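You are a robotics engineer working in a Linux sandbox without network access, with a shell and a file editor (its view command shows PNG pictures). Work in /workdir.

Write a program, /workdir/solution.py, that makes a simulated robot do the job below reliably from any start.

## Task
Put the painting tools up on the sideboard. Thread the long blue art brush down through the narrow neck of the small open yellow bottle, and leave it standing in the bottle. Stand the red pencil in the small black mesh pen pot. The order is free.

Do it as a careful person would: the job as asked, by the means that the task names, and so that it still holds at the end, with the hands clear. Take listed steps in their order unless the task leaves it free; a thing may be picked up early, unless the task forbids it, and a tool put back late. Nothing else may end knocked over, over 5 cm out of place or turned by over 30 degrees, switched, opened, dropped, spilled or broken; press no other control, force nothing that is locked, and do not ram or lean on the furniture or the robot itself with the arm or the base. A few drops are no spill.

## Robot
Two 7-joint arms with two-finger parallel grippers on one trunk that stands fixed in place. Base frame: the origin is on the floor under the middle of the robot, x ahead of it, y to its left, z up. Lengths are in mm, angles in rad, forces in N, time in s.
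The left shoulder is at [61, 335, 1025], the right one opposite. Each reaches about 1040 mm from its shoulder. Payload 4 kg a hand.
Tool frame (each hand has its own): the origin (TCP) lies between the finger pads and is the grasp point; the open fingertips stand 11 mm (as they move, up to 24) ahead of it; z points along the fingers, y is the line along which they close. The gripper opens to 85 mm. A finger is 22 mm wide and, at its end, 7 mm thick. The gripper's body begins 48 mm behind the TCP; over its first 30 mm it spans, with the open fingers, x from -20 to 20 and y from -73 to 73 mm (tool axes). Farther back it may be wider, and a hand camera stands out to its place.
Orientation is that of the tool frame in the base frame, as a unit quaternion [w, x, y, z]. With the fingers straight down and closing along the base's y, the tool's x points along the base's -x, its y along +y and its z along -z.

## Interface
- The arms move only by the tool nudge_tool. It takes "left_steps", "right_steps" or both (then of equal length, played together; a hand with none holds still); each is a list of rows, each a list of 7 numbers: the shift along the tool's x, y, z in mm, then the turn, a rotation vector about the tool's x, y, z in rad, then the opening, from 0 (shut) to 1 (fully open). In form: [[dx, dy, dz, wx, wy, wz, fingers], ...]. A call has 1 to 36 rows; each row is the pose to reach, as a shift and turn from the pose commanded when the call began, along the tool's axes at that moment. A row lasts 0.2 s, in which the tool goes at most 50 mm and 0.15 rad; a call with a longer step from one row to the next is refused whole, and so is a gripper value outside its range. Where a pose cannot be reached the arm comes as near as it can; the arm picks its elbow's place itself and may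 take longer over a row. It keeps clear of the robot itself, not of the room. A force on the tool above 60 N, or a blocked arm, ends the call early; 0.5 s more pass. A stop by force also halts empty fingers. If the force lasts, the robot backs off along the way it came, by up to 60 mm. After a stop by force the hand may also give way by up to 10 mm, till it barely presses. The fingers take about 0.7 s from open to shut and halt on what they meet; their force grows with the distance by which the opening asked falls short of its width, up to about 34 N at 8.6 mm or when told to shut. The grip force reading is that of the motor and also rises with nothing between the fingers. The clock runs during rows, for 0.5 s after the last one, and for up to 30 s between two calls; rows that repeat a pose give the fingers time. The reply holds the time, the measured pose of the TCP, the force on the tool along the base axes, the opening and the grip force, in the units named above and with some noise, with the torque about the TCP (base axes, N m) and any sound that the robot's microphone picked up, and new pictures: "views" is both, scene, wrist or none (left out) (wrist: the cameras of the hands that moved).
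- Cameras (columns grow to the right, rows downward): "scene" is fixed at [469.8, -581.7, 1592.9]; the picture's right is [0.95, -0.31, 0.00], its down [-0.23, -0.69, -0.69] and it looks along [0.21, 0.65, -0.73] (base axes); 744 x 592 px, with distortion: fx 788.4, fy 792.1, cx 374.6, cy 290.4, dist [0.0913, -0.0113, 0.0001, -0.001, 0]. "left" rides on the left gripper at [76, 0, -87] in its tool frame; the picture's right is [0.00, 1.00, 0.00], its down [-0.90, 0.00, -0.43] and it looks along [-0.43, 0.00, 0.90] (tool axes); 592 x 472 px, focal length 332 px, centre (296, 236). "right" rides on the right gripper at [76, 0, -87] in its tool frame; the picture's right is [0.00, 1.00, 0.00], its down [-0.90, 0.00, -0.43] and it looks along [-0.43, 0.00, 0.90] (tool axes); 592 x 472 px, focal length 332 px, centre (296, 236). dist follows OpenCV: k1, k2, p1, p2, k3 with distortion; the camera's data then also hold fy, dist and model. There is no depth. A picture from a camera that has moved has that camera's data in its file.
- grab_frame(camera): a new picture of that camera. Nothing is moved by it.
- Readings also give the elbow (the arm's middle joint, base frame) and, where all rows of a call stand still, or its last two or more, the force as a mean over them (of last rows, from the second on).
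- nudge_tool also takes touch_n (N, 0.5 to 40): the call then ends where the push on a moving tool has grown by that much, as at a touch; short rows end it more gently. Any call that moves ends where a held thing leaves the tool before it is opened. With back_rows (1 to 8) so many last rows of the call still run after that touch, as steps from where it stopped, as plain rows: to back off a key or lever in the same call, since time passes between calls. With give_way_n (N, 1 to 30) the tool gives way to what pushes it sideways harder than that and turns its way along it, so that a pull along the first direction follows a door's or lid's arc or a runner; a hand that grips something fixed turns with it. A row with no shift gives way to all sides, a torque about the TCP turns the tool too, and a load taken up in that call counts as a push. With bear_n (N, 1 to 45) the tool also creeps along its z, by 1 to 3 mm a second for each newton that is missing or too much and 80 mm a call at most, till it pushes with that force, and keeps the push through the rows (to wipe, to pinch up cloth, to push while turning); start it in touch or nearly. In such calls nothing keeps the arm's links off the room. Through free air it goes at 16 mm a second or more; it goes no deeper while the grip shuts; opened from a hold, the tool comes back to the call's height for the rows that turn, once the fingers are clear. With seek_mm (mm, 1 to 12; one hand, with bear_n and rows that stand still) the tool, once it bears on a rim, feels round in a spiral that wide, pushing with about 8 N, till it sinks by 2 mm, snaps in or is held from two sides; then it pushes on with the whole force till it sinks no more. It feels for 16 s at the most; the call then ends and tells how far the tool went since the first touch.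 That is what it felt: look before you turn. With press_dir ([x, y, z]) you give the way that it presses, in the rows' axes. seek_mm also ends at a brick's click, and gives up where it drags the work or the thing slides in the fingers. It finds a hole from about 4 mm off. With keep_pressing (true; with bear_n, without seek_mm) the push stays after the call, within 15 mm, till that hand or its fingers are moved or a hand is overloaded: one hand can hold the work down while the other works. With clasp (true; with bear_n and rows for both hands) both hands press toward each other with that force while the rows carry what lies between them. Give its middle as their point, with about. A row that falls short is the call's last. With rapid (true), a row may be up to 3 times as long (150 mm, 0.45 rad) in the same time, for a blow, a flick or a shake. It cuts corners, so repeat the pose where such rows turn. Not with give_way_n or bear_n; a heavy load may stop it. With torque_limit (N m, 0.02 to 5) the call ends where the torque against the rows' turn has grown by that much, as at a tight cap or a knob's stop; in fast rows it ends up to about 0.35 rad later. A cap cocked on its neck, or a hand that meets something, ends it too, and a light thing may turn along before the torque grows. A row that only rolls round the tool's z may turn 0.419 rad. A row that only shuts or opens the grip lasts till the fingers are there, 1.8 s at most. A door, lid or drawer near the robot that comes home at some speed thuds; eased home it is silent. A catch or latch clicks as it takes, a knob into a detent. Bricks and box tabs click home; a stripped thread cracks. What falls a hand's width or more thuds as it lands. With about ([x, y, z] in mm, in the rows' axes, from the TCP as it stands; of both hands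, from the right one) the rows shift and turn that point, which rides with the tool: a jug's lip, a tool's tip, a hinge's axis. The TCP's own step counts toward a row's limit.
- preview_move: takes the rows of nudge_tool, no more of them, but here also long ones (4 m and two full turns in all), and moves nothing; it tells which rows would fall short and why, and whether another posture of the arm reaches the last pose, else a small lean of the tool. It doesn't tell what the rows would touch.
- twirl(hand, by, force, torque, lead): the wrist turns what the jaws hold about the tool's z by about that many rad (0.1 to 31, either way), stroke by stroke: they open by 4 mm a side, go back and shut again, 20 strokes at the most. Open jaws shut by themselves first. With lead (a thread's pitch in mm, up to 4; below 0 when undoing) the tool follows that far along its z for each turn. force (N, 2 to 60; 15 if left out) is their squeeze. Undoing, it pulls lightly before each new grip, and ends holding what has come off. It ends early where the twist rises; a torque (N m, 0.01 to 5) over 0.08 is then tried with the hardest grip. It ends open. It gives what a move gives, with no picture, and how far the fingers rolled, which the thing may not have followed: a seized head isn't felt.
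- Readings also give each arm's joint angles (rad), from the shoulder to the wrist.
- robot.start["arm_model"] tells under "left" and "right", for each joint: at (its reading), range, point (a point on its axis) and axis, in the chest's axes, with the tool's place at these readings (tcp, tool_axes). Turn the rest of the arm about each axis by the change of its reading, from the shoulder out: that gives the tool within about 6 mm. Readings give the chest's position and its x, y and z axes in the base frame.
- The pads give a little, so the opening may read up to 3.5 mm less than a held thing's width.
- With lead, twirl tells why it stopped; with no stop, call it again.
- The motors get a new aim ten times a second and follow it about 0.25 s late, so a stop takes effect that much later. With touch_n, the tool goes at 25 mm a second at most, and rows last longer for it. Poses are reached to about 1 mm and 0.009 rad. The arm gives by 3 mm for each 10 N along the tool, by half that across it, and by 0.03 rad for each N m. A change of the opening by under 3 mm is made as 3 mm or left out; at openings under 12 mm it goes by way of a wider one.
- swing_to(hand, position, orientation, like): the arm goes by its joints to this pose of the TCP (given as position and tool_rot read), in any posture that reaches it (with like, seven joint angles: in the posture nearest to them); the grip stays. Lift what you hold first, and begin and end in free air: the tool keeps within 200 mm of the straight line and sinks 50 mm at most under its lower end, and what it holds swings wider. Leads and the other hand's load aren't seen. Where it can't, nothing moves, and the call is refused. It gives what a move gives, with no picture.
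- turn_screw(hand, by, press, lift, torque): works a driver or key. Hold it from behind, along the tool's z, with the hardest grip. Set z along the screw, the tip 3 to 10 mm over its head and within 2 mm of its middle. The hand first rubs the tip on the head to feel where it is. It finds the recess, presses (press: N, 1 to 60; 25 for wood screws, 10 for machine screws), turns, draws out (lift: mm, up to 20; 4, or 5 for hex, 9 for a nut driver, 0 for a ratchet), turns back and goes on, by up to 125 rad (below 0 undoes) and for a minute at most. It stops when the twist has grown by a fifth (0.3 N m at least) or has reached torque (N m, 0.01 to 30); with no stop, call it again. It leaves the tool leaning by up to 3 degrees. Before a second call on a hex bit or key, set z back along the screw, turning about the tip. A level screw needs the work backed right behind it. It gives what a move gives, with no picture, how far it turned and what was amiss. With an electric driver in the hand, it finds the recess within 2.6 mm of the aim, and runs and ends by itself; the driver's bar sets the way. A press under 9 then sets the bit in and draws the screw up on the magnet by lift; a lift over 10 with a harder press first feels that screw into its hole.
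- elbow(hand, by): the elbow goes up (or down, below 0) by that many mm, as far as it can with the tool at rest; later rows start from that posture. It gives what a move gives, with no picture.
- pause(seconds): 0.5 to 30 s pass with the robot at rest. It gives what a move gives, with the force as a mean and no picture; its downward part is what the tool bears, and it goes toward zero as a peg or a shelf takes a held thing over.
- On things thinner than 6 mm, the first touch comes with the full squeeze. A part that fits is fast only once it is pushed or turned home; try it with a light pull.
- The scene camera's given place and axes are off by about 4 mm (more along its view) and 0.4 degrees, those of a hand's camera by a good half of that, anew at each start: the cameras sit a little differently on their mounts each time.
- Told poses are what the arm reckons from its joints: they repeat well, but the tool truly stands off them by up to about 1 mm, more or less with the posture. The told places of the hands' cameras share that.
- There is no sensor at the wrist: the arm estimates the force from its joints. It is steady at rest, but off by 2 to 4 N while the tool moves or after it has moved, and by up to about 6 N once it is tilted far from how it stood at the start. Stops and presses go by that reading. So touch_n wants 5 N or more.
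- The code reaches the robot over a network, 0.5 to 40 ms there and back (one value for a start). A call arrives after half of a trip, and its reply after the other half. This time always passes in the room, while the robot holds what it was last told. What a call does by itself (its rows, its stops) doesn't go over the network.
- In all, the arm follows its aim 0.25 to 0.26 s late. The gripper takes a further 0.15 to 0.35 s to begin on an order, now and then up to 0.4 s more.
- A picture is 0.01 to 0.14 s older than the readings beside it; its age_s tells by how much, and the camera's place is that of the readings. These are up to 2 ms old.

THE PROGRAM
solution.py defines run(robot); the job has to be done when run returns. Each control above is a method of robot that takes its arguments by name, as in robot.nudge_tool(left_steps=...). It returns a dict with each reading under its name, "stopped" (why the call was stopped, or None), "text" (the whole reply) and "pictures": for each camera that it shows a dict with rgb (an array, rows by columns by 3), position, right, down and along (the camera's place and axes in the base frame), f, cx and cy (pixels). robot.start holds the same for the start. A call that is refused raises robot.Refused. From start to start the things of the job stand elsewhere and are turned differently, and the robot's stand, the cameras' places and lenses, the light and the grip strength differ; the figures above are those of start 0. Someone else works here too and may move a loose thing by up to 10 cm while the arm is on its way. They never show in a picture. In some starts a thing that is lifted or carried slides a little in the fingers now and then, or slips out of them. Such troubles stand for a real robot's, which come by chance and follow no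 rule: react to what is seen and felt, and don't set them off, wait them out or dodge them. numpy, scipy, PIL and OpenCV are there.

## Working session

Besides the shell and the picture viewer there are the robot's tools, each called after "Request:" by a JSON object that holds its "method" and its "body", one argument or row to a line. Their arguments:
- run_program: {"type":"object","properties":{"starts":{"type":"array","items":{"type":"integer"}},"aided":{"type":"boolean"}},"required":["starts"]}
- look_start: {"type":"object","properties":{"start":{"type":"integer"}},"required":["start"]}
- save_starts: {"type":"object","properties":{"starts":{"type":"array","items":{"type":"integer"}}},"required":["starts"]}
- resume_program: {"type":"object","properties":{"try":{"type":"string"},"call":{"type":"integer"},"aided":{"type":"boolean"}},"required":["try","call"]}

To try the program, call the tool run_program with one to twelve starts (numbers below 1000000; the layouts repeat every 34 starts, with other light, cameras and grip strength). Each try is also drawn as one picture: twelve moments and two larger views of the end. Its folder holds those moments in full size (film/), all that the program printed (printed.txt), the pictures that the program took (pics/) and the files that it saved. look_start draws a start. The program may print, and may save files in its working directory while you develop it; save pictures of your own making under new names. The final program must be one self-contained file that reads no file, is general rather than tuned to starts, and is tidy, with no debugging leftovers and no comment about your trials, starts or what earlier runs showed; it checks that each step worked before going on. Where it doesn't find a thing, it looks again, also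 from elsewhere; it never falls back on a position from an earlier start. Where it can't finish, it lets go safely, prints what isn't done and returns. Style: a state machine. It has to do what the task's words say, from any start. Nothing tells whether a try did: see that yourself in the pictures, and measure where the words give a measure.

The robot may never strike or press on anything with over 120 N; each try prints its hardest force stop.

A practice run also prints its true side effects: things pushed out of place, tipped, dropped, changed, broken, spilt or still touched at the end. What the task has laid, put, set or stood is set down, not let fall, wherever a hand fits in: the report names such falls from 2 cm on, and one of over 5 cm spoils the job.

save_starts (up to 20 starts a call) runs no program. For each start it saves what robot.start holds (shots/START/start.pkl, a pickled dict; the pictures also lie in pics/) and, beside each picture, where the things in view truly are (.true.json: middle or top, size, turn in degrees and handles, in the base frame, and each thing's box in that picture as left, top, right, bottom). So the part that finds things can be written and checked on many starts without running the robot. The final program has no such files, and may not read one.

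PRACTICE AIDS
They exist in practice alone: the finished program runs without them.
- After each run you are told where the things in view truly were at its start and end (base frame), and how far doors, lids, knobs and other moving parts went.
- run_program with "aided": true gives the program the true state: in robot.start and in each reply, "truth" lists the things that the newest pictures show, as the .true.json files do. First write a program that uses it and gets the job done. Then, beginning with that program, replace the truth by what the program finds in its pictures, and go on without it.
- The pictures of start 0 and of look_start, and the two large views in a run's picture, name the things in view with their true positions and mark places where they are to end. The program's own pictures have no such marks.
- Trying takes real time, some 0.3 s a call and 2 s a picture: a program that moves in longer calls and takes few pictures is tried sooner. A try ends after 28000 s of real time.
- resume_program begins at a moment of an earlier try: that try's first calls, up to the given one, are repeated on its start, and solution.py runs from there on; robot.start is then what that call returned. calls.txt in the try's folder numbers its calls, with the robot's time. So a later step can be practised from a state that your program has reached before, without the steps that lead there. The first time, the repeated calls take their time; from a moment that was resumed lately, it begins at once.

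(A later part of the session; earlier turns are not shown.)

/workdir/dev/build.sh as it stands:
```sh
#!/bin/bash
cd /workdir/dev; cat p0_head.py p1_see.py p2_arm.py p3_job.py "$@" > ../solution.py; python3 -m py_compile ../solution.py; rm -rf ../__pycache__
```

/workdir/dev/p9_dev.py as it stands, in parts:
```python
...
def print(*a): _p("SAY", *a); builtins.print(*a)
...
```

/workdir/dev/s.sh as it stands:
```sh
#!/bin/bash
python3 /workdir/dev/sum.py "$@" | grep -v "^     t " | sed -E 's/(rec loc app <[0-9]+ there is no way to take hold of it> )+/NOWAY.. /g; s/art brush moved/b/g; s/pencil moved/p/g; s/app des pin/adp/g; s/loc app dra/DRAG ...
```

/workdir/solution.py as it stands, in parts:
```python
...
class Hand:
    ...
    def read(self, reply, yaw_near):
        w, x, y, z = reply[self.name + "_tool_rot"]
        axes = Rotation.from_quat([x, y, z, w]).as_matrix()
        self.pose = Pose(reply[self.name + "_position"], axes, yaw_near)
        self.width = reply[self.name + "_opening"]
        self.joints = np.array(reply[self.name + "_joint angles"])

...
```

Request:
{"method": "run_program", "body": {
  "starts": [196,230,108,110,111,120],
  "aided": true
}}

```text
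start 196: the program ran to its end; ended at 509 s after 322 calls; force stops 0; side effects: none; picture: runs/026_start196/film.png
truly, at the start (base frame, mm): pencil middle [730.0, -170.0, 804.0], turned 0.0 degrees; pen pot middle [800.0, -270.0, 849.0], turned 0.0 degrees; art brush middle [750.0, 120.0, 805.0], turned 0.0 degrees; gum bottle middle [770.0, -30.0, 847.0], turned 0.0 degrees
truly, at the end (base frame, mm): pencil middle [828.0, -261.0, 889.0], turned 22.0 degrees; pen pot middle [799.0, -270.0, 849.0], turned 0.0 degrees; art brush middle [777.0, -35.0, 916.0], turned -40.0 degrees; gum bottle middle [770.0, -28.0, 847.0], turned 0.0 degrees; index card middle [670.0, 250.0, 800.0], turned -86.0 degrees; rubber stamp middle [690.0, 410.0, 839.0], turned -80.0 degrees; sponge middle [680.0, -450.0, 816.0]; spray bottle trigger middle [894.0, -456.0, 1025.0], turned to -0.0 degrees (shut 0.0, open 20.0)
truly, parts that move: spray bottle trigger turns from 0 (shut) to 20 (open) degrees: -0 at the start, -0 to -0 on the way, -0 at the end; top sideboard drawer slides from 0 (shut) to 308 (open) mm: 0 at the start, 0 to 0 on the way, 0 at the end; right sideboard door turns from 0 (shut) to 108 (open) degrees: 0 at the start, 0 to 0 on the way, 0 at the end; middle sideboard drawer slides from 0 (shut) to 308 (open) mm: 0 at the start, 0 to 0 on the way, 0 at the end
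The pencil: it left the fingers.
Done: the pencil stands in the pen pot.
Done: the art brush stands in the yellow bottle.

start 230: the program ran to its end; ended at 626 s after 408 calls; force stops 0; side effects: none; picture: runs/026_start230/film.png
truly, at the start (base frame, mm): pencil middle [730.0, -170.0, 804.0], turned 0.0 degrees; pen pot middle [800.0, -270.0, 849.0], turned 0.0 degrees; art brush middle [750.0, 120.0, 805.0], turned 0.0 degrees; gum bottle middle [770.0, -30.0, 847.0], turned 0.0 degrees; index card middle [670.0, 250.0, 800.0], turned -86.0 degrees
truly, at the end (base frame, mm): pencil middle [813.0, -263.0, 874.0], turned -150.0 degrees; pen pot middle [800.0, -270.0, 849.0], turned 0.0 degrees; art brush middle [778.0, -36.0, 916.0], turned -30.0 degrees; gum bottle middle [770.0, -31.0, 847.0], turned 0.0 degrees; index card middle [670.0, 250.0, 800.0], turned -86.0 degrees; rubber stamp middle [690.0, 410.0, 839.0], turned -80.0 degrees; sponge middle [680.0, -450.0, 816.0]; spray bottle trigger middle [894.0, -456.0, 1025.0], turned to -0.0 degrees (shut 0.0, open 20.0)
truly, parts that move: spray bottle trigger turns from 0 (shut) to 20 (open) degrees: -0 at the start, -0 to -0 on the way, -0 at the end; top sideboard drawer slides from 0 (shut) to 308 (open) mm: 0 at the start, 0 to 0 on the way, 0 at the end; right sideboard door turns from 0 (shut) to 108 (open) degrees: 0 at the start, 0 to 0 on the way, 0 at the end; middle sideboard drawer slides from 0 (shut) to 308 (open) mm: 0 at the start, 0 to 0 on the way, 0 at the end
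The pencil: it left the fingers.
The pencil: it left the fingers.
The pencil: it left the fingers.
The pencil: it left the fingers.
The pencil: it left the fingers.
Done: the pencil stands in the pen pot.
Done: the art brush stands in the yellow bottle.

start 108: the program ran to its end; ended at 399 s after 263 calls; force stops 0; side effects: none; picture: runs/026_start108/film.png
truly, at the start (base frame, mm): pencil middle [680.0, -220.0, 804.0], turned 0.0 degrees; pen pot middle [750.0, -320.0, 849.0], turned 0.0 degrees; art brush middle [700.0, 70.0, 805.0], turned 0.0 degrees; gum bottle middle [720.0, -80.0, 847.0], turned 0.0 degrees
truly, at the end (base frame, mm): pencil middle [780.0, -313.0, 889.0], turned 22.0 degrees; pen pot middle [750.0, -320.0, 849.0], turned 0.0 degrees; art brush middle [728.0, -88.0, 914.0], turned -50.0 degrees; gum bottle middle [720.0, -79.0, 847.0], turned 0.0 degrees; rubber stamp middle [640.0, 360.0, 839.0], turned -80.0 degrees; index card middle [620.0, 200.0, 800.0], turned -86.0 degrees; spray bottle trigger middle [844.0, -506.0, 1025.0], turned to -0.0 degrees (shut 0.0, open 20.0); sponge middle [630.0, -500.0, 816.0]; ink pad middle [790.0, 360.0, 808.0], turned -90.0 degrees
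truly, parts that move: spray bottle trigger turns from 0 (shut) to 20 (open) degrees: -0 at the start, -0 to -0 on the way, -0 at the end; top sideboard drawer slides from 0 (shut) to 308 (open) mm: 0 at the start, 0 to 0 on the way, 0 at the end; right sideboard door turns from 0 (shut) to 108 (open) degrees: 0 at the start, 0 to 0 on the way, 0 at the end; middle sideboard drawer slides from 0 (shut) to 308 (open) mm: 0 at the start, 0 to 0 on the way, 0 at the end
Done: the pencil stands in the pen pot.
Done: the art brush stands in the yellow bottle.

start 110: the program ran to its end; ended at 478 s after 296 calls; force stops 0; side effects: none; picture: runs/026_start110/film.png
truly, at the start (base frame, mm): pencil middle [680.0, -70.0, 804.0], turned 0.0 degrees; pen pot middle [750.0, -170.0, 849.0], turned 0.0 degrees; art brush middle [700.0, 220.0, 805.0], turned 0.0 degrees; gum bottle middle [720.0, 70.0, 847.0], turned 0.0 degrees
truly, at the end (base frame, mm): pencil middle [776.0, -155.0, 889.0], turned 28.0 degrees; pen pot middle [749.0, -170.0, 849.0], turned 0.0 degrees; art brush middle [728.0, 63.0, 916.0], turned -59.0 degrees; gum bottle middle [720.0, 70.0, 847.0], turned 0.0 degrees; spray bottle trigger middle [844.0, -356.0, 1025.0], turned to -0.0 degrees (shut 0.0, open 20.0); sponge middle [630.0, -350.0, 816.0]; index card middle [620.0, 350.0, 800.0], turned -86.0 degrees; rubber stamp middle [640.0, 510.0, 839.0], turned -80.0 degrees; spray bottle middle [850.0, -320.0, 935.0], turned 80.0 degrees
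truly, parts that move: spray bottle trigger turns from 0 (shut) to 20 (open) degrees: -0 at the start, -0 to -0 on the way, -0 at the end; top sideboard drawer slides from 0 (shut) to 308 (open) mm: 0 at the start, 0 to 0 on the way, 0 at the end; right sideboard door turns from 0 (shut) to 108 (open) degrees: 0 at the start, 0 to 0 on the way, 0 at the end; middle sideboard drawer slides from 0 (shut) to 308 (open) mm: 0 at the start, 0 to 0 on the way, 0 at the end
Done: the pencil stands in the pen pot.
Done: the art brush stands in the yellow bottle.

start 111: the program ran to its end; ended at 460 s after 293 calls; force stops 0; side effects: none; picture: runs/026_start111/film.png
truly, at the start (base frame, mm): pencil middle [680.0, -170.0, 804.0], turned 0.0 degrees; pen pot middle [750.0, -270.0, 849.0], turned 0.0 degrees; art brush middle [700.0, 120.0, 805.0], turned 0.0 degrees; gum bottle middle [720.0, -30.0, 847.0], turned 0.0 degrees; index card middle [620.0, 250.0, 800.0], turned -86.0 degrees; rubber stamp middle [640.0, 410.0, 839.0], turned -80.0 degrees
truly, at the end (base frame, mm): pencil middle [778.0, -259.0, 888.0], turned -156.0 degrees; pen pot middle [750.0, -270.0, 849.0], turned 0.0 degrees; art brush middle [726.0, -37.0, 916.0], turned -45.0 degrees; gum bottle middle [720.0, -30.0, 847.0], turned 0.0 degrees; index card middle [620.0, 250.0, 800.0], turned -86.0 degrees; rubber stamp middle [640.0, 410.0, 839.0], turned -80.0 degrees; spray bottle trigger middle [844.0, -456.0, 1025.0], turned to -0.0 degrees (shut 0.0, open 20.0); sponge middle [630.0, -450.0, 816.0]
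truly, parts that move: spray bottle trigger turns from 0 (shut) to 20 (open) degrees: -0 at the start, -0 to -0 on the way, -0 at the end; top sideboard drawer slides from 0 (shut) to 308 (open) mm: 0 at the start, 0 to 0 on the way, 0 at the end; right sideboard door turns from 0 (shut) to 108 (open) degrees: 0 at the start, 0 to 0 on the way, 0 at the end; middle sideboard drawer slides from 0 (shut) to 308 (open) mm: 0 at the start, 0 to 0 on the way, 0 at the end
The pencil: it left the fingers.
Done: the pencil stands in the pen pot.
Done: the art brush stands in the yellow bottle.

start 120: the program ran to its end; ended at 503 s after 341 calls; force stops 0; side effects: none; picture: runs/026_start120/film.png
truly, at the start (base frame, mm): pencil middle [680.0, -20.0, 804.0], turned 0.0 degrees; pen pot middle [750.0, -120.0, 849.0], turned 0.0 degrees; art brush middle [700.0, 270.0, 805.0], turned 0.0 degrees; gum bottle middle [720.0, 120.0, 847.0], turned 0.0 degrees; sponge middle [630.0, -300.0, 816.0]
truly, at the end (base frame, mm): pencil middle [769.0, -143.0, 889.0], turned -47.0 degrees; pen pot middle [749.0, -120.0, 849.0], turned 0.0 degrees; art brush middle [728.0, 115.0, 916.0], turned -27.0 degrees; gum bottle middle [720.0, 120.0, 847.0], turned 0.0 degrees; spray bottle trigger middle [844.0, -306.0, 1025.0], turned to -0.0 degrees (shut 0.0, open 20.0); sponge middle [630.0, -300.0, 816.0]; index card middle [620.0, 400.0, 800.0], turned -86.0 degrees; spray bottle middle [850.0, -270.0, 935.0], turned 80.0 degrees
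truly, parts that move: spray bottle trigger turns from 0 (shut) to 20 (open) degrees: -0 at the start, -0 to -0 on the way, -0 at the end; top sideboard drawer slides from 0 (shut) to 308 (open) mm: 0 at the start, 0 to 0 on the way, 0 at the end; right sideboard door turns from 0 (shut) to 108 (open) degrees: 0 at the start, 0 to 0 on the way, 0 at the end; middle sideboard drawer slides from 0 (shut) to 308 (open) mm: 0 at the start, 0 to 0 on the way, 0 at the end
The pencil: it left the fingers.
The pencil: it left the fingers.
Done: the pencil stands in the pen pot.
Done: the art brush stands in the yellow bottle.
```

```bash
cd /workdir && dev/s.sh runs/026*; dev/build.sh; cp solution.py dev/old/solution_final_v2.py
```

```text
026_start108 PICK FAR loc [pencil [ 884 -203  804] 100.0] app dra {46 p [-21  -5   0]} DRAG {64 p [-68 -18   0]} loc app des {77 p [ 36 -36   0]} {80 p [ 18 -18   0]} app des adp {108 p [20 10  0]} lif PUT (0.96) PICK FAR loc [ brush [838  77 805] -109.0] app dra {193 b [-41  15   0]} loc adp {214 b [ 9 -7  0]} lif PUT (1.00) chk (1.00) chk (1.00)
026_start110 PICK FAR loc [pencil [895 -28 804] 105.0] app dra {48 p [-8 -2  0]} DRAG {66 p [-58 -19   0]} DRAG {84 p [-41 -16   0]} DRAG {102 p [-34 -17   0]} loc adp {123 p [12  7  2]} lif PUT (0.92) PICK FAR loc [ brush [898 136 805] 77.0] app dra {208 b [-49  11   0]} DRAG {226 b [-52   7   0]} loc adp {247 b [4 0 1]} lif PUT (1.00) chk (1.00) chk (1.00)
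026_start111 PICK FAR loc [pencil [ 852 -118  804] 106.0] app dra {47 p [-32  -9   0]} DRAG {65 p [-29 -10   0]} loc adp {86 p [-6 -4  0]} lif car <89 SLIP> rec loc [pencil [ 759 -134  804] 141.0] adp lif PUT (0.92) PICK FAR loc [ brush [862  38 805] 74.0] adp adp lif lay PICK PUT (1.00) chk (1.00) chk (1.00)
026_start120 loc adp {15 p [-57 -39   0]} adp lif FAR <44 SLIP> rec loc [pencil [844  29 804] 134.0] app dra {63 p [-20 -23   0]} loc app des adp {94 p [11 21  1]} lif FAR <100 SLIP> rec loc [pencil [854   6 804] 52.0] adp {121 p [-10  10   0]} lif FAR loc [pencil [909  34 804] 93.0] app dra {146 p [-80  -6   0]} loc adp {167 p [7 1 0]} lif PUT (1.00) PICK FAR loc [ brush [841 164 805] -98.0] app dra {253 b [-10   1  -2]} DRAG {271 b [-48   5   2]} PICK PUT (1.00) chk (1.00) chk (1.00)
026_start196 PICK <22 SLIP> rec loc [pencil [ 718 -174  804] 3.0] adp lif FAR loc [pencil [ 916 -119  804] 102.0] app dra {70 p [-45 -10   0]} DRAG {88 p [-28 -10   0]} DRAG {106 p [-9 -3  0]} DRAG {124 p [-35 -20   0]} PICK PUT (0.96) PICK FAR loc [ brush [892  93 805] -105.0] app dra {229 b [-64  15   0]} DRAG {247 b [-53   6   0]} PICK PUT (1.00) chk (1.00) chk (1.00)
026_start230 PICK <22 SLIP> rec loc [pencil [ 704 -168  804] -4.0] adp lif FAR loc [pencil [ 957 -180  804] -80.0] app dra {69 p [-41  -9   0]} DRAG {86 p [-24  -7   0]} DRAG {104 p [-20 -10   0]} loc app des app dra adp {141 p [21 24  1]} lif <143 SLIP> rec loc [pencil [ 890 -177  804] -28.0] adp lif <167 SLIP> rec loc [pencil [ 846 -150  804] -28.0] adp lif <191 SLIP> rec loc [pencil [ 845 -144  804] -25.0] adp lif <215 SLIP> rec loc [pencil [ 846 -139  804] -27.0] adp lif PUT (0.88) PICK FAR loc [ brush [897  88 804] -104.0] app dra {320 b [-47  11   1]} DRAG {338 b [-86  16   0]} PICK PUT (1.00) chk (1.00) chk (1.00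)
```

```bash
cd /workdir && grep -c "DEV ONLY\|truth\|open(" solution.py; awk 'length>100' solution.py | wc -l; wc -l solution.py; python3 - <<'E'
import ast,re
s=open('/workdir/solution.py').read(); t=ast.parse(s)
names=[n.name for n in ast.walk(t) if isinstance(n,(ast.FunctionDef,ast.ClassDef))]+[x.id for n in t.body if isinstance(n,ast.Assign) for g in n.targets for x in ast.walk(g) if isinstance(x,ast.Name)]+[a.asname or a.name for n in t.body if isinstance(n,(ast.Import,ast.ImportFrom)) for a in n.names]
print('unused:',[n for n in names if len(re.findall(r'\b'+n+r'\b',s))<2 and not n.startswith('__')])
E
```

```text
0
0
1330 solution.py
unused: []
```

Request:
{"method": "run_program", "body": {
  "starts": [1012,2000,2001,2002,2003,2004,2005,2006,2007,2008,2009,2010],
  "aided": false
}}

```text
start 1012: the program ran to its end; ended at 211 s after 148 calls; force stops 0; side effects: none; picture: runs/027_start1012/film.png
truly, at the start (base frame, mm): pencil middle [730.0, -170.0, 804.0], turned 0.0 degrees; pen pot middle [800.0, -270.0, 849.0], turned 0.0 degrees; art brush middle [750.0, 120.0, 805.0], turned 0.0 degrees; gum bottle middle [770.0, -30.0, 847.0], turned 0.0 degrees; index card middle [670.0, 250.0, 800.0], turned -86.0 degrees
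truly, at the end (base frame, mm): pencil middle [829.0, -259.0, 889.0], turned -158.0 degrees; pen pot middle [801.0, -270.0, 849.0], turned 0.0 degrees; art brush middle [777.0, -37.0, 916.0], turned -46.0 degrees; gum bottle middle [771.0, -30.0, 847.0], turned 0.0 degrees; index card middle [670.0, 250.0, 800.0], turned -86.0 degrees; rubber stamp middle [690.0, 410.0, 839.0], turned -80.0 degrees; sponge middle [680.0, -450.0, 816.0]; spray bottle trigger middle [894.0, -456.0, 1025.0], turned to -0.0 degrees (shut 0.0, open 20.0)
truly, parts that move: spray bottle trigger turns from 0 (shut) to 20 (open) degrees: -0 at the start, -0 to -0 on the way, -0 at the end; top sideboard drawer slides from 0 (shut) to 308 (open) mm: 0 at the start, 0 to 0 on the way, 0 at the end; right sideboard door turns from 0 (shut) to 108 (open) degrees: 0 at the start, 0 to 0 on the way, 0 at the end; middle sideboard drawer slides from 0 (shut) to 308 (open) mm: 0 at the start, 0 to 0 on the way, 0 at the end
Done: the pencil stands in the pen pot.
Done: the art brush stands in the yellow bottle.

start 2000: the program ran to its end; ended at 197 s after 129 calls; force stops 0; side effects: none; picture: runs/027_start2000/film.png
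truly, at the start (base frame, mm): pencil middle [680.0, -20.0, 804.0], turned 0.0 degrees; pen pot middle [750.0, -120.0, 849.0], turned 0.0 degrees; art brush middle [700.0, 270.0, 805.0], turned 0.0 degrees; gum bottle middle [720.0, 120.0, 847.0], turned 0.0 degrees; sponge middle [630.0, -300.0, 816.0]
truly, at the end (base frame, mm): pencil middle [777.0, -105.0, 889.0], turned -147.0 degrees; pen pot middle [750.0, -120.0, 849.0], turned 0.0 degrees; art brush middle [727.0, 116.0, 916.0], turned -29.0 degrees; gum bottle middle [719.0, 120.0, 847.0], turned 0.0 degrees; spray bottle trigger middle [844.0, -306.0, 1025.0], turned to -0.0 degrees (shut 0.0, open 20.0); sponge middle [630.0, -300.0, 816.0]; index card middle [620.0, 400.0, 800.0], turned -86.0 degrees; spray bottle middle [850.0, -270.0, 935.0], turned 80.0 degrees
truly, parts that move: spray bottle trigger turns from 0 (shut) to 20 (open) degrees: -0 at the start, -0 to -0 on the way, -0 at the end; top sideboard drawer slides from 0 (shut) to 308 (open) mm: 0 at the start, 0 to 0 on the way, 0 at the end; right sideboard door turns from 0 (shut) to 108 (open) degrees: 0 at the start, 0 to 0 on the way, 0 at the end; middle sideboard drawer slides from 0 (shut) to 308 (open) mm: 0 at the start, 0 to 0 on the way, 0 at the end
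Done: the pencil stands in the pen pot.
Done: the art brush stands in the yellow bottle.

start 2001: the program ran to its end; ended at 196 s after 129 calls; force stops 0; side effects: none; picture: runs/027_start2001/film.png
truly, at the start (base frame, mm): pencil middle [680.0, -20.0, 804.0], turned 0.0 degrees; pen pot middle [750.0, -120.0, 849.0], turned 0.0 degrees; art brush middle [700.0, 270.0, 805.0], turned 0.0 degrees; gum bottle middle [720.0, 120.0, 847.0], turned 0.0 degrees
truly, at the end (base frame, mm): pencil middle [776.0, -103.0, 889.0], turned -139.0 degrees; pen pot middle [750.0, -120.0, 849.0], turned 0.0 degrees; art brush middle [729.0, 116.0, 916.0], turned -29.0 degrees; gum bottle middle [720.0, 119.0, 847.0], turned 0.0 degrees; spray bottle trigger middle [844.0, -306.0, 1025.0], turned to -0.0 degrees (shut 0.0, open 20.0); sponge middle [630.0, -300.0, 816.0]; index card middle [620.0, 400.0, 800.0], turned -86.0 degrees; spray bottle middle [850.0, -270.0, 935.0], turned 80.0 degrees
truly, parts that move: spray bottle trigger turns from 0 (shut) to 20 (open) degrees: -0 at the start, -0 to -0 on the way, -0 at the end; top sideboard drawer slides from 0 (shut) to 308 (open) mm: 0 at the start, 0 to 0 on the way, 0 at the end; right sideboard door turns from 0 (shut) to 108 (open) degrees: 0 at the start, 0 to 0 on the way, 0 at the end; middle sideboard drawer slides from 0 (shut) to 308 (open) mm: 0 at the start, 0 to 0 on the way, 0 at the end
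Done: the pencil stands in the pen pot.
Done: the art brush stands in the yellow bottle.

start 2002: the program ran to its end; ended at 250 s after 184 calls; force stops 0; side effects: none; picture: runs/027_start2002/film.png
truly, at the start (base frame, mm): pencil middle [680.0, -70.0, 804.0], turned 0.0 degrees; pen pot middle [750.0, -170.0, 849.0], turned 0.0 degrees; art brush middle [700.0, 220.0, 805.0], turned 0.0 degrees; gum bottle middle [720.0, 70.0, 847.0], turned 0.0 degrees
truly, at the end (base frame, mm): pencil middle [777.0, -155.0, 889.0], turned -151.0 degrees; pen pot middle [750.0, -170.0, 849.0], turned 0.0 degrees; art brush middle [727.0, 63.0, 916.0], turned -36.0 degrees; gum bottle middle [720.0, 70.0, 847.0], turned 0.0 degrees; spray bottle trigger middle [844.0, -356.0, 1025.0], turned to -0.0 degrees (shut 0.0, open 20.0); sponge middle [630.0, -350.0, 816.0]; index card middle [620.0, 350.0, 800.0], turned -86.0 degrees; rubber stamp middle [640.0, 510.0, 839.0], turned -80.0 degrees; spray bottle middle [850.0, -320.0, 935.0], turned 80.0 degrees
truly, parts that move: spray bottle trigger turns from 0 (shut) to 20 (open) degrees: -0 at the start, -0 to -0 on the way, -0 at the end; top sideboard drawer slides from 0 (shut) to 308 (open) mm: 0 at the start, 0 to 0 on the way, 0 at the end; right sideboard door turns from 0 (shut) to 108 (open) degrees: 0 at the start, 0 to 0 on the way, 0 at the end; middle sideboard drawer slides from 0 (shut) to 308 (open) mm: 0 at the start, 0 to 0 on the way, 0 at the end
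The art brush: it left the fingers.
Done: the pencil stands in the pen pot.
Done: the art brush stands in the yellow bottle.

start 2003: the program ran to its end; ended at 205 s after 129 calls; force stops 0; side effects: none; picture: runs/027_start2003/film.png
truly, at the start (base frame, mm): pencil middle [680.0, -220.0, 804.0], turned 0.0 degrees; pen pot middle [750.0, -320.0, 849.0], turned 0.0 degrees; art brush middle [700.0, 70.0, 805.0], turned 0.0 degrees; gum bottle middle [720.0, -80.0, 847.0], turned 0.0 degrees; sponge middle [630.0, -500.0, 816.0]; index card middle [620.0, 200.0, 800.0], turned -86.0 degrees
truly, at the end (base frame, mm): pencil middle [779.0, -310.0, 889.0], turned -162.0 degrees; pen pot middle [751.0, -320.0, 849.0], turned 0.0 degrees; art brush middle [726.0, -87.0, 916.0], turned -48.0 degrees; gum bottle middle [720.0, -80.0, 847.0], turned 0.0 degrees; rubber stamp middle [640.0, 360.0, 839.0], turned -80.0 degrees; index card middle [620.0, 200.0, 800.0], turned -86.0 degrees; spray bottle trigger middle [844.0, -506.0, 1025.0], turned to -0.0 degrees (shut 0.0, open 20.0); sponge middle [630.0, -500.0, 816.0]; ink pad middle [790.0, 360.0, 808.0], turned -90.0 degrees
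truly, parts that move: spray bottle trigger turns from 0 (shut) to 20 (open) degrees: -0 at the start, -0 to -0 on the way, -0 at the end; top sideboard drawer slides from 0 (shut) to 308 (open) mm: 0 at the start, 0 to 0 on the way, 0 at the end; right sideboard door turns from 0 (shut) to 108 (open) degrees: 0 at the start, 0 to 0 on the way, 0 at the end; middle sideboard drawer slides from 0 (shut) to 308 (open) mm: 0 at the start, 0 to 0 on the way, 0 at the end
Done: the pencil stands in the pen pot.
Done: the art brush stands in the yellow bottle.

start 2004: the program ran to its end; ended at 213 s after 150 calls; force stops 0; side effects: none; picture: runs/027_start2004/film.png
truly, at the start (base frame, mm): pencil middle [680.0, -120.0, 804.0], turned 0.0 degrees; pen pot middle [750.0, -220.0, 849.0], turned 0.0 degrees; art brush middle [700.0, 170.0, 805.0], turned 0.0 degrees; gum bottle middle [720.0, 20.0, 847.0], turned 0.0 degrees; index card middle [620.0, 300.0, 800.0], turned -86.0 degrees; sponge middle [630.0, -400.0, 816.0]
truly, at the end (base frame, mm): pencil middle [779.0, -208.0, 889.0], turned -151.0 degrees; pen pot middle [750.0, -220.0, 849.0], turned 0.0 degrees; art brush middle [727.0, 13.0, 916.0], turned -39.0 degrees; gum bottle middle [720.0, 20.0, 847.0], turned 0.0 degrees; index card middle [620.0, 300.0, 800.0], turned -86.0 degrees; spray bottle trigger middle [844.0, -406.0, 1025.0], turned to -0.0 degrees (shut 0.0, open 20.0); sponge middle [630.0, -400.0, 816.0]; rubber stamp middle [640.0, 460.0, 839.0], turned -80.0 degrees; spray bottle middle [850.0, -370.0, 935.0], turned 80.0 degrees
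truly, parts that move: spray bottle trigger turns from 0 (shut) to 20 (open) degrees: -0 at the start, -0 to -0 on the way, -0 at the end; top sideboard drawer slides from 0 (shut) to 308 (open) mm: 0 at the start, 0 to 0 on the way, 0 at the end; right sideboard door turns from 0 (shut) to 108 (open) degrees: 0 at the start, 0 to 0 on the way, 0 at the end; middle sideboard drawer slides from 0 (shut) to 308 (open) mm: 0 at the start, 0 to 0 on the way, 0 at the end
Done: the pencil stands in the pen pot.
Done: the art brush stands in the yellow bottle.

start 2005: the program ran to its end; ended at 194 s after 129 calls; force stops 0; side effects: none; picture: runs/027_start2005/film.png
truly, at the start (base frame, mm): pencil middle [680.0, -70.0, 804.0], turned 0.0 degrees; pen pot middle [750.0, -170.0, 849.0], turned 0.0 degrees; art brush middle [700.0, 220.0, 805.0], turned 0.0 degrees; gum bottle middle [720.0, 70.0, 847.0], turned 0.0 degrees; sponge middle [630.0, -350.0, 816.0]
truly, at the end (base frame, mm): pencil middle [777.0, -155.0, 888.0], turned -157.0 degrees; pen pot middle [750.0, -170.0, 849.0], turned 0.0 degrees; art brush middle [727.0, 63.0, 916.0], turned -44.0 degrees; gum bottle middle [720.0, 70.0, 847.0], turned 0.0 degrees; spray bottle trigger middle [844.0, -356.0, 1025.0], turned to -0.0 degrees (shut 0.0, open 20.0); sponge middle [630.0, -350.0, 816.0]; index card middle [620.0, 350.0, 800.0], turned -86.0 degrees; rubber stamp middle [640.0, 510.0, 839.0], turned -80.0 degrees; spray bottle middle [850.0, -320.0, 935.0], turned 80.0 degrees
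truly, parts that move: spray bottle trigger turns from 0 (shut) to 20 (open) degrees: -0 at the start, -0 to -0 on the way, -0 at the end; top sideboard drawer slides from 0 (shut) to 308 (open) mm: 0 at the start, 0 to 0 on the way, 0 at the end; right sideboard door turns from 0 (shut) to 108 (open) degrees: 0 at the start, 0 to 0 on the way, 0 at the end; middle sideboard drawer slides from 0 (shut) to 308 (open) mm: 0 at the start, 0 to 0 on the way, 0 at the end
Done: the pencil stands in the pen pot.
Done: the art brush stands in the yellow bottle.

start 2006: the program ran to its end; ended at 226 s after 166 calls; force stops 0; side effects: none; picture: runs/027_start2006/film.png
truly, at the start (base frame, mm): pencil middle [680.0, -120.0, 804.0], turned 0.0 degrees; pen pot middle [750.0, -220.0, 849.0], turned 0.0 degrees; art brush middle [700.0, 170.0, 805.0], turned 0.0 degrees; gum bottle middle [720.0, 20.0, 847.0], turned 0.0 degrees; index card middle [620.0, 300.0, 800.0], turned -86.0 degrees
truly, at the end (base frame, mm): pencil middle [778.0, -208.0, 889.0], turned -152.0 degrees; pen pot middle [749.0, -220.0, 849.0], turned 0.0 degrees; art brush middle [730.0, 12.0, 914.0], turned -37.0 degrees; gum bottle middle [721.0, 20.0, 847.0], turned 0.0 degrees; index card middle [620.0, 300.0, 800.0], turned -86.0 degrees; spray bottle trigger middle [844.0, -406.0, 1025.0], turned to -0.0 degrees (shut 0.0, open 20.0); sponge middle [630.0, -400.0, 816.0]; rubber stamp middle [640.0, 460.0, 839.0], turned -80.0 degrees; spray bottle middle [850.0, -370.0, 935.0], turned 80.0 degrees
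truly, parts that move: spray bottle trigger turns from 0 (shut) to 20 (open) degrees: -0 at the start, -0 to -0 on the way, -0 at the end; top sideboard drawer slides from 0 (shut) to 308 (open) mm: 0 at the start, 0 to 0 on the way, 0 at the end; right sideboard door turns from 0 (shut) to 108 (open) degrees: 0 at the start, 0 to 0 on the way, 0 at the end; middle sideboard drawer slides from 0 (shut) to 308 (open) mm: 0 at the start, 0 to 0 on the way, 0 at the end
Done: the pencil stands in the pen pot.
Done: the art brush stands in the yellow bottle.

start 2007: the program ran to its end; ended at 212 s after 143 calls; force stops 0; side effects: none; picture: runs/027_start2007/film.png
truly, at the start (base frame, mm): pencil middle [680.0, -120.0, 804.0], turned 0.0 degrees; pen pot middle [750.0, -220.0, 849.0], turned 0.0 degrees; art brush middle [700.0, 170.0, 805.0], turned 0.0 degrees; gum bottle middle [720.0, 20.0, 847.0], turned 0.0 degrees
truly, at the end (base frame, mm): pencil middle [777.0, -207.0, 888.0], turned -150.0 degrees; pen pot middle [749.0, -220.0, 849.0], turned 0.0 degrees; art brush middle [726.0, 15.0, 916.0], turned -33.0 degrees; gum bottle middle [719.0, 20.0, 847.0], turned 0.0 degrees; index card middle [620.0, 300.0, 800.0], turned -86.0 degrees; spray bottle trigger middle [844.0, -406.0, 1025.0], turned to -0.0 degrees (shut 0.0, open 20.0); sponge middle [630.0, -400.0, 816.0]; rubber stamp middle [640.0, 460.0, 839.0], turned -80.0 degrees; spray bottle middle [850.0, -370.0, 935.0], turned 80.0 degrees
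truly, parts that move: spray bottle trigger turns from 0 (shut) to 20 (open) degrees: -0 at the start, -0 to -0 on the way, -0 at the end; top sideboard drawer slides from 0 (shut) to 308 (open) mm: 0 at the start, 0 to 0 on the way, 0 at the end; middle sideboard drawer slides from 0 (shut) to 308 (open) mm: 0 at the start, 0 to 0 on the way, 0 at the end
Done: the pencil stands in the pen pot.
Done: the art brush stands in the yellow bottle.

start 2008: the program ran to its end; ended at 347 s after 248 calls; force stops 0; side effects: none; picture: runs/027_start2008/film.png
truly, at the start (base frame, mm): pencil middle [680.0, -120.0, 804.0], turned 0.0 degrees; pen pot middle [750.0, -220.0, 849.0], turned 0.0 degrees; art brush middle [700.0, 170.0, 805.0], turned 0.0 degrees; gum bottle middle [720.0, 20.0, 847.0], turned 0.0 degrees
truly, at the end (base frame, mm): pencil middle [777.0, -206.0, 889.0], turned 29.0 degrees; pen pot middle [750.0, -220.0, 849.0], turned 0.0 degrees; art brush middle [725.0, 15.0, 916.0], turned -38.0 degrees; gum bottle middle [717.0, 21.0, 847.0], turned 0.0 degrees; index card middle [620.0, 300.0, 800.0], turned -86.0 degrees; spray bottle trigger middle [844.0, -406.0, 1025.0], turned to -0.0 degrees (shut 0.0, open 20.0); sponge middle [630.0, -400.0, 816.0]; rubber stamp middle [640.0, 460.0, 839.0], turned -80.0 degrees; spray bottle middle [850.0, -370.0, 935.0], turned 80.0 degrees
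truly, parts that move: spray bottle trigger turns from 0 (shut) to 20 (open) degrees: -0 at the start, -0 to -0 on the way, -0 at the end; top sideboard drawer slides from 0 (shut) to 308 (open) mm: 0 at the start, 0 to 0 on the way, 0 at the end; right sideboard door turns from 0 (shut) to 108 (open) degrees: 0 at the start, 0 to 0 on the way, 0 at the end; middle sideboard drawer slides from 0 (shut) to 308 (open) mm: 0 at the start, 0 to 0 on the way, 0 at the end
The pencil: it left the fingers.
The pencil: it left the fingers.
The art brush: it left the fingers.
The art brush: it left the fingers.
Done: the pencil stands in the pen pot.
Done: the art brush stands in the yellow bottle.

start 2009: the program ran to its end; ended at 205 s after 143 calls; force stops 0; side effects: none; picture: runs/027_start2009/film.png
truly, at the start (base frame, mm): pencil middle [680.0, -120.0, 804.0], turned 0.0 degrees; pen pot middle [750.0, -220.0, 849.0], turned 0.0 degrees; art brush middle [700.0, 170.0, 805.0], turned 0.0 degrees; gum bottle middle [720.0, 20.0, 847.0], turned 0.0 degrees
truly, at the end (base frame, mm): pencil middle [779.0, -208.0, 889.0], turned -158.0 degrees; pen pot middle [751.0, -220.0, 849.0], turned 0.0 degrees; art brush middle [729.0, 13.0, 914.0], turned -33.0 degrees; gum bottle middle [720.0, 20.0, 847.0], turned 0.0 degrees; index card middle [620.0, 300.0, 800.0], turned -86.0 degrees; spray bottle trigger middle [844.0, -406.0, 1025.0], turned to -0.0 degrees (shut 0.0, open 20.0); sponge middle [630.0, -400.0, 816.0]; rubber stamp middle [640.0, 460.0, 839.0], turned -80.0 degrees; spray bottle middle [850.0, -370.0, 935.0], turned 80.0 degrees
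truly, parts that move: spray bottle trigger turns from 0 (shut) to 20 (open) degrees: -0 at the start, -0 to -0 on the way, -0 at the end; top sideboard drawer slides from 0 (shut) to 308 (open) mm: 0 at the start, 0 to 0 on the way, 0 at the end; right sideboard door turns from 0 (shut) to 108 (open) degrees: 0 at the start, 0 to 0 on the way, 0 at the end; middle sideboard drawer slides from 0 (shut) to 308 (open) mm: 0 at the start, 0 to 0 on the way, 0 at the end
Done: the pencil stands in the pen pot.
Done: the art brush stands in the yellow bottle.

start 2010: the program ran to its end; ended at 311 s after 208 calls; force stops 0; side effects: none; picture: runs/027_start2010/film.png
truly, at the start (base frame, mm): pencil middle [680.0, -120.0, 804.0], turned 0.0 degrees; pen pot middle [750.0, -220.0, 849.0], turned 0.0 degrees; art brush middle [700.0, 170.0, 805.0], turned 0.0 degrees; gum bottle middle [720.0, 20.0, 847.0], turned 0.0 degrees
truly, at the end (base frame, mm): pencil middle [778.0, -208.0, 889.0], turned 28.0 degrees; pen pot middle [750.0, -220.0, 849.0], turned 0.0 degrees; art brush middle [727.0, 15.0, 916.0], turned -36.0 degrees; gum bottle middle [719.0, 20.0, 847.0], turned 0.0 degrees; index card middle [620.0, 300.0, 800.0], turned -86.0 degrees; spray bottle trigger middle [844.0, -406.0, 1025.0], turned to -0.0 degrees (shut 0.0, open 20.0); sponge middle [630.0, -400.0, 816.0]; rubber stamp middle [640.0, 460.0, 839.0], turned -80.0 degrees; spray bottle middle [850.0, -370.0, 935.0], turned 80.0 degrees
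truly, parts that move: spray bottle trigger turns from 0 (shut) to 20 (open) degrees: -0 at the start, -0 to -0 on the way, -0 at the end; top sideboard drawer slides from 0 (shut) to 308 (open) mm: 0 at the start, 0 to 0 on the way, 0 at the end; right sideboard door turns from 0 (shut) to 108 (open) degrees: 0 at the start, 0 to 0 on the way, 0 at the end; middle sideboard drawer slides from 0 (shut) to 308 (open) mm: 0 at the start, 0 to 0 on the way, 0 at the end
The pencil: it left the fingers.
The pencil: it left the fingers.
The pencil: it left the fingers.
Done: the pencil stands in the pen pot.
Done: the art brush stands in the yellow bottle.
```

```bash
cd /workdir && ls && cmp solution.py dev/old/solution_final_v2.py && echo same && ls runs | tail -15 && ls runs/027_start2008
```

```text
dev
pics
runs
shots
solution.py
start0
same
026_start120
026_start196
026_start230
027_start1012
027_start2000
027_start2001
027_start2002
027_start2003
027_start2004
027_start2005
027_start2006
027_start2007
027_start2008
027_start2009
027_start2010
calls.txt
film
film.png
pics
printed.txt
solution.py
```

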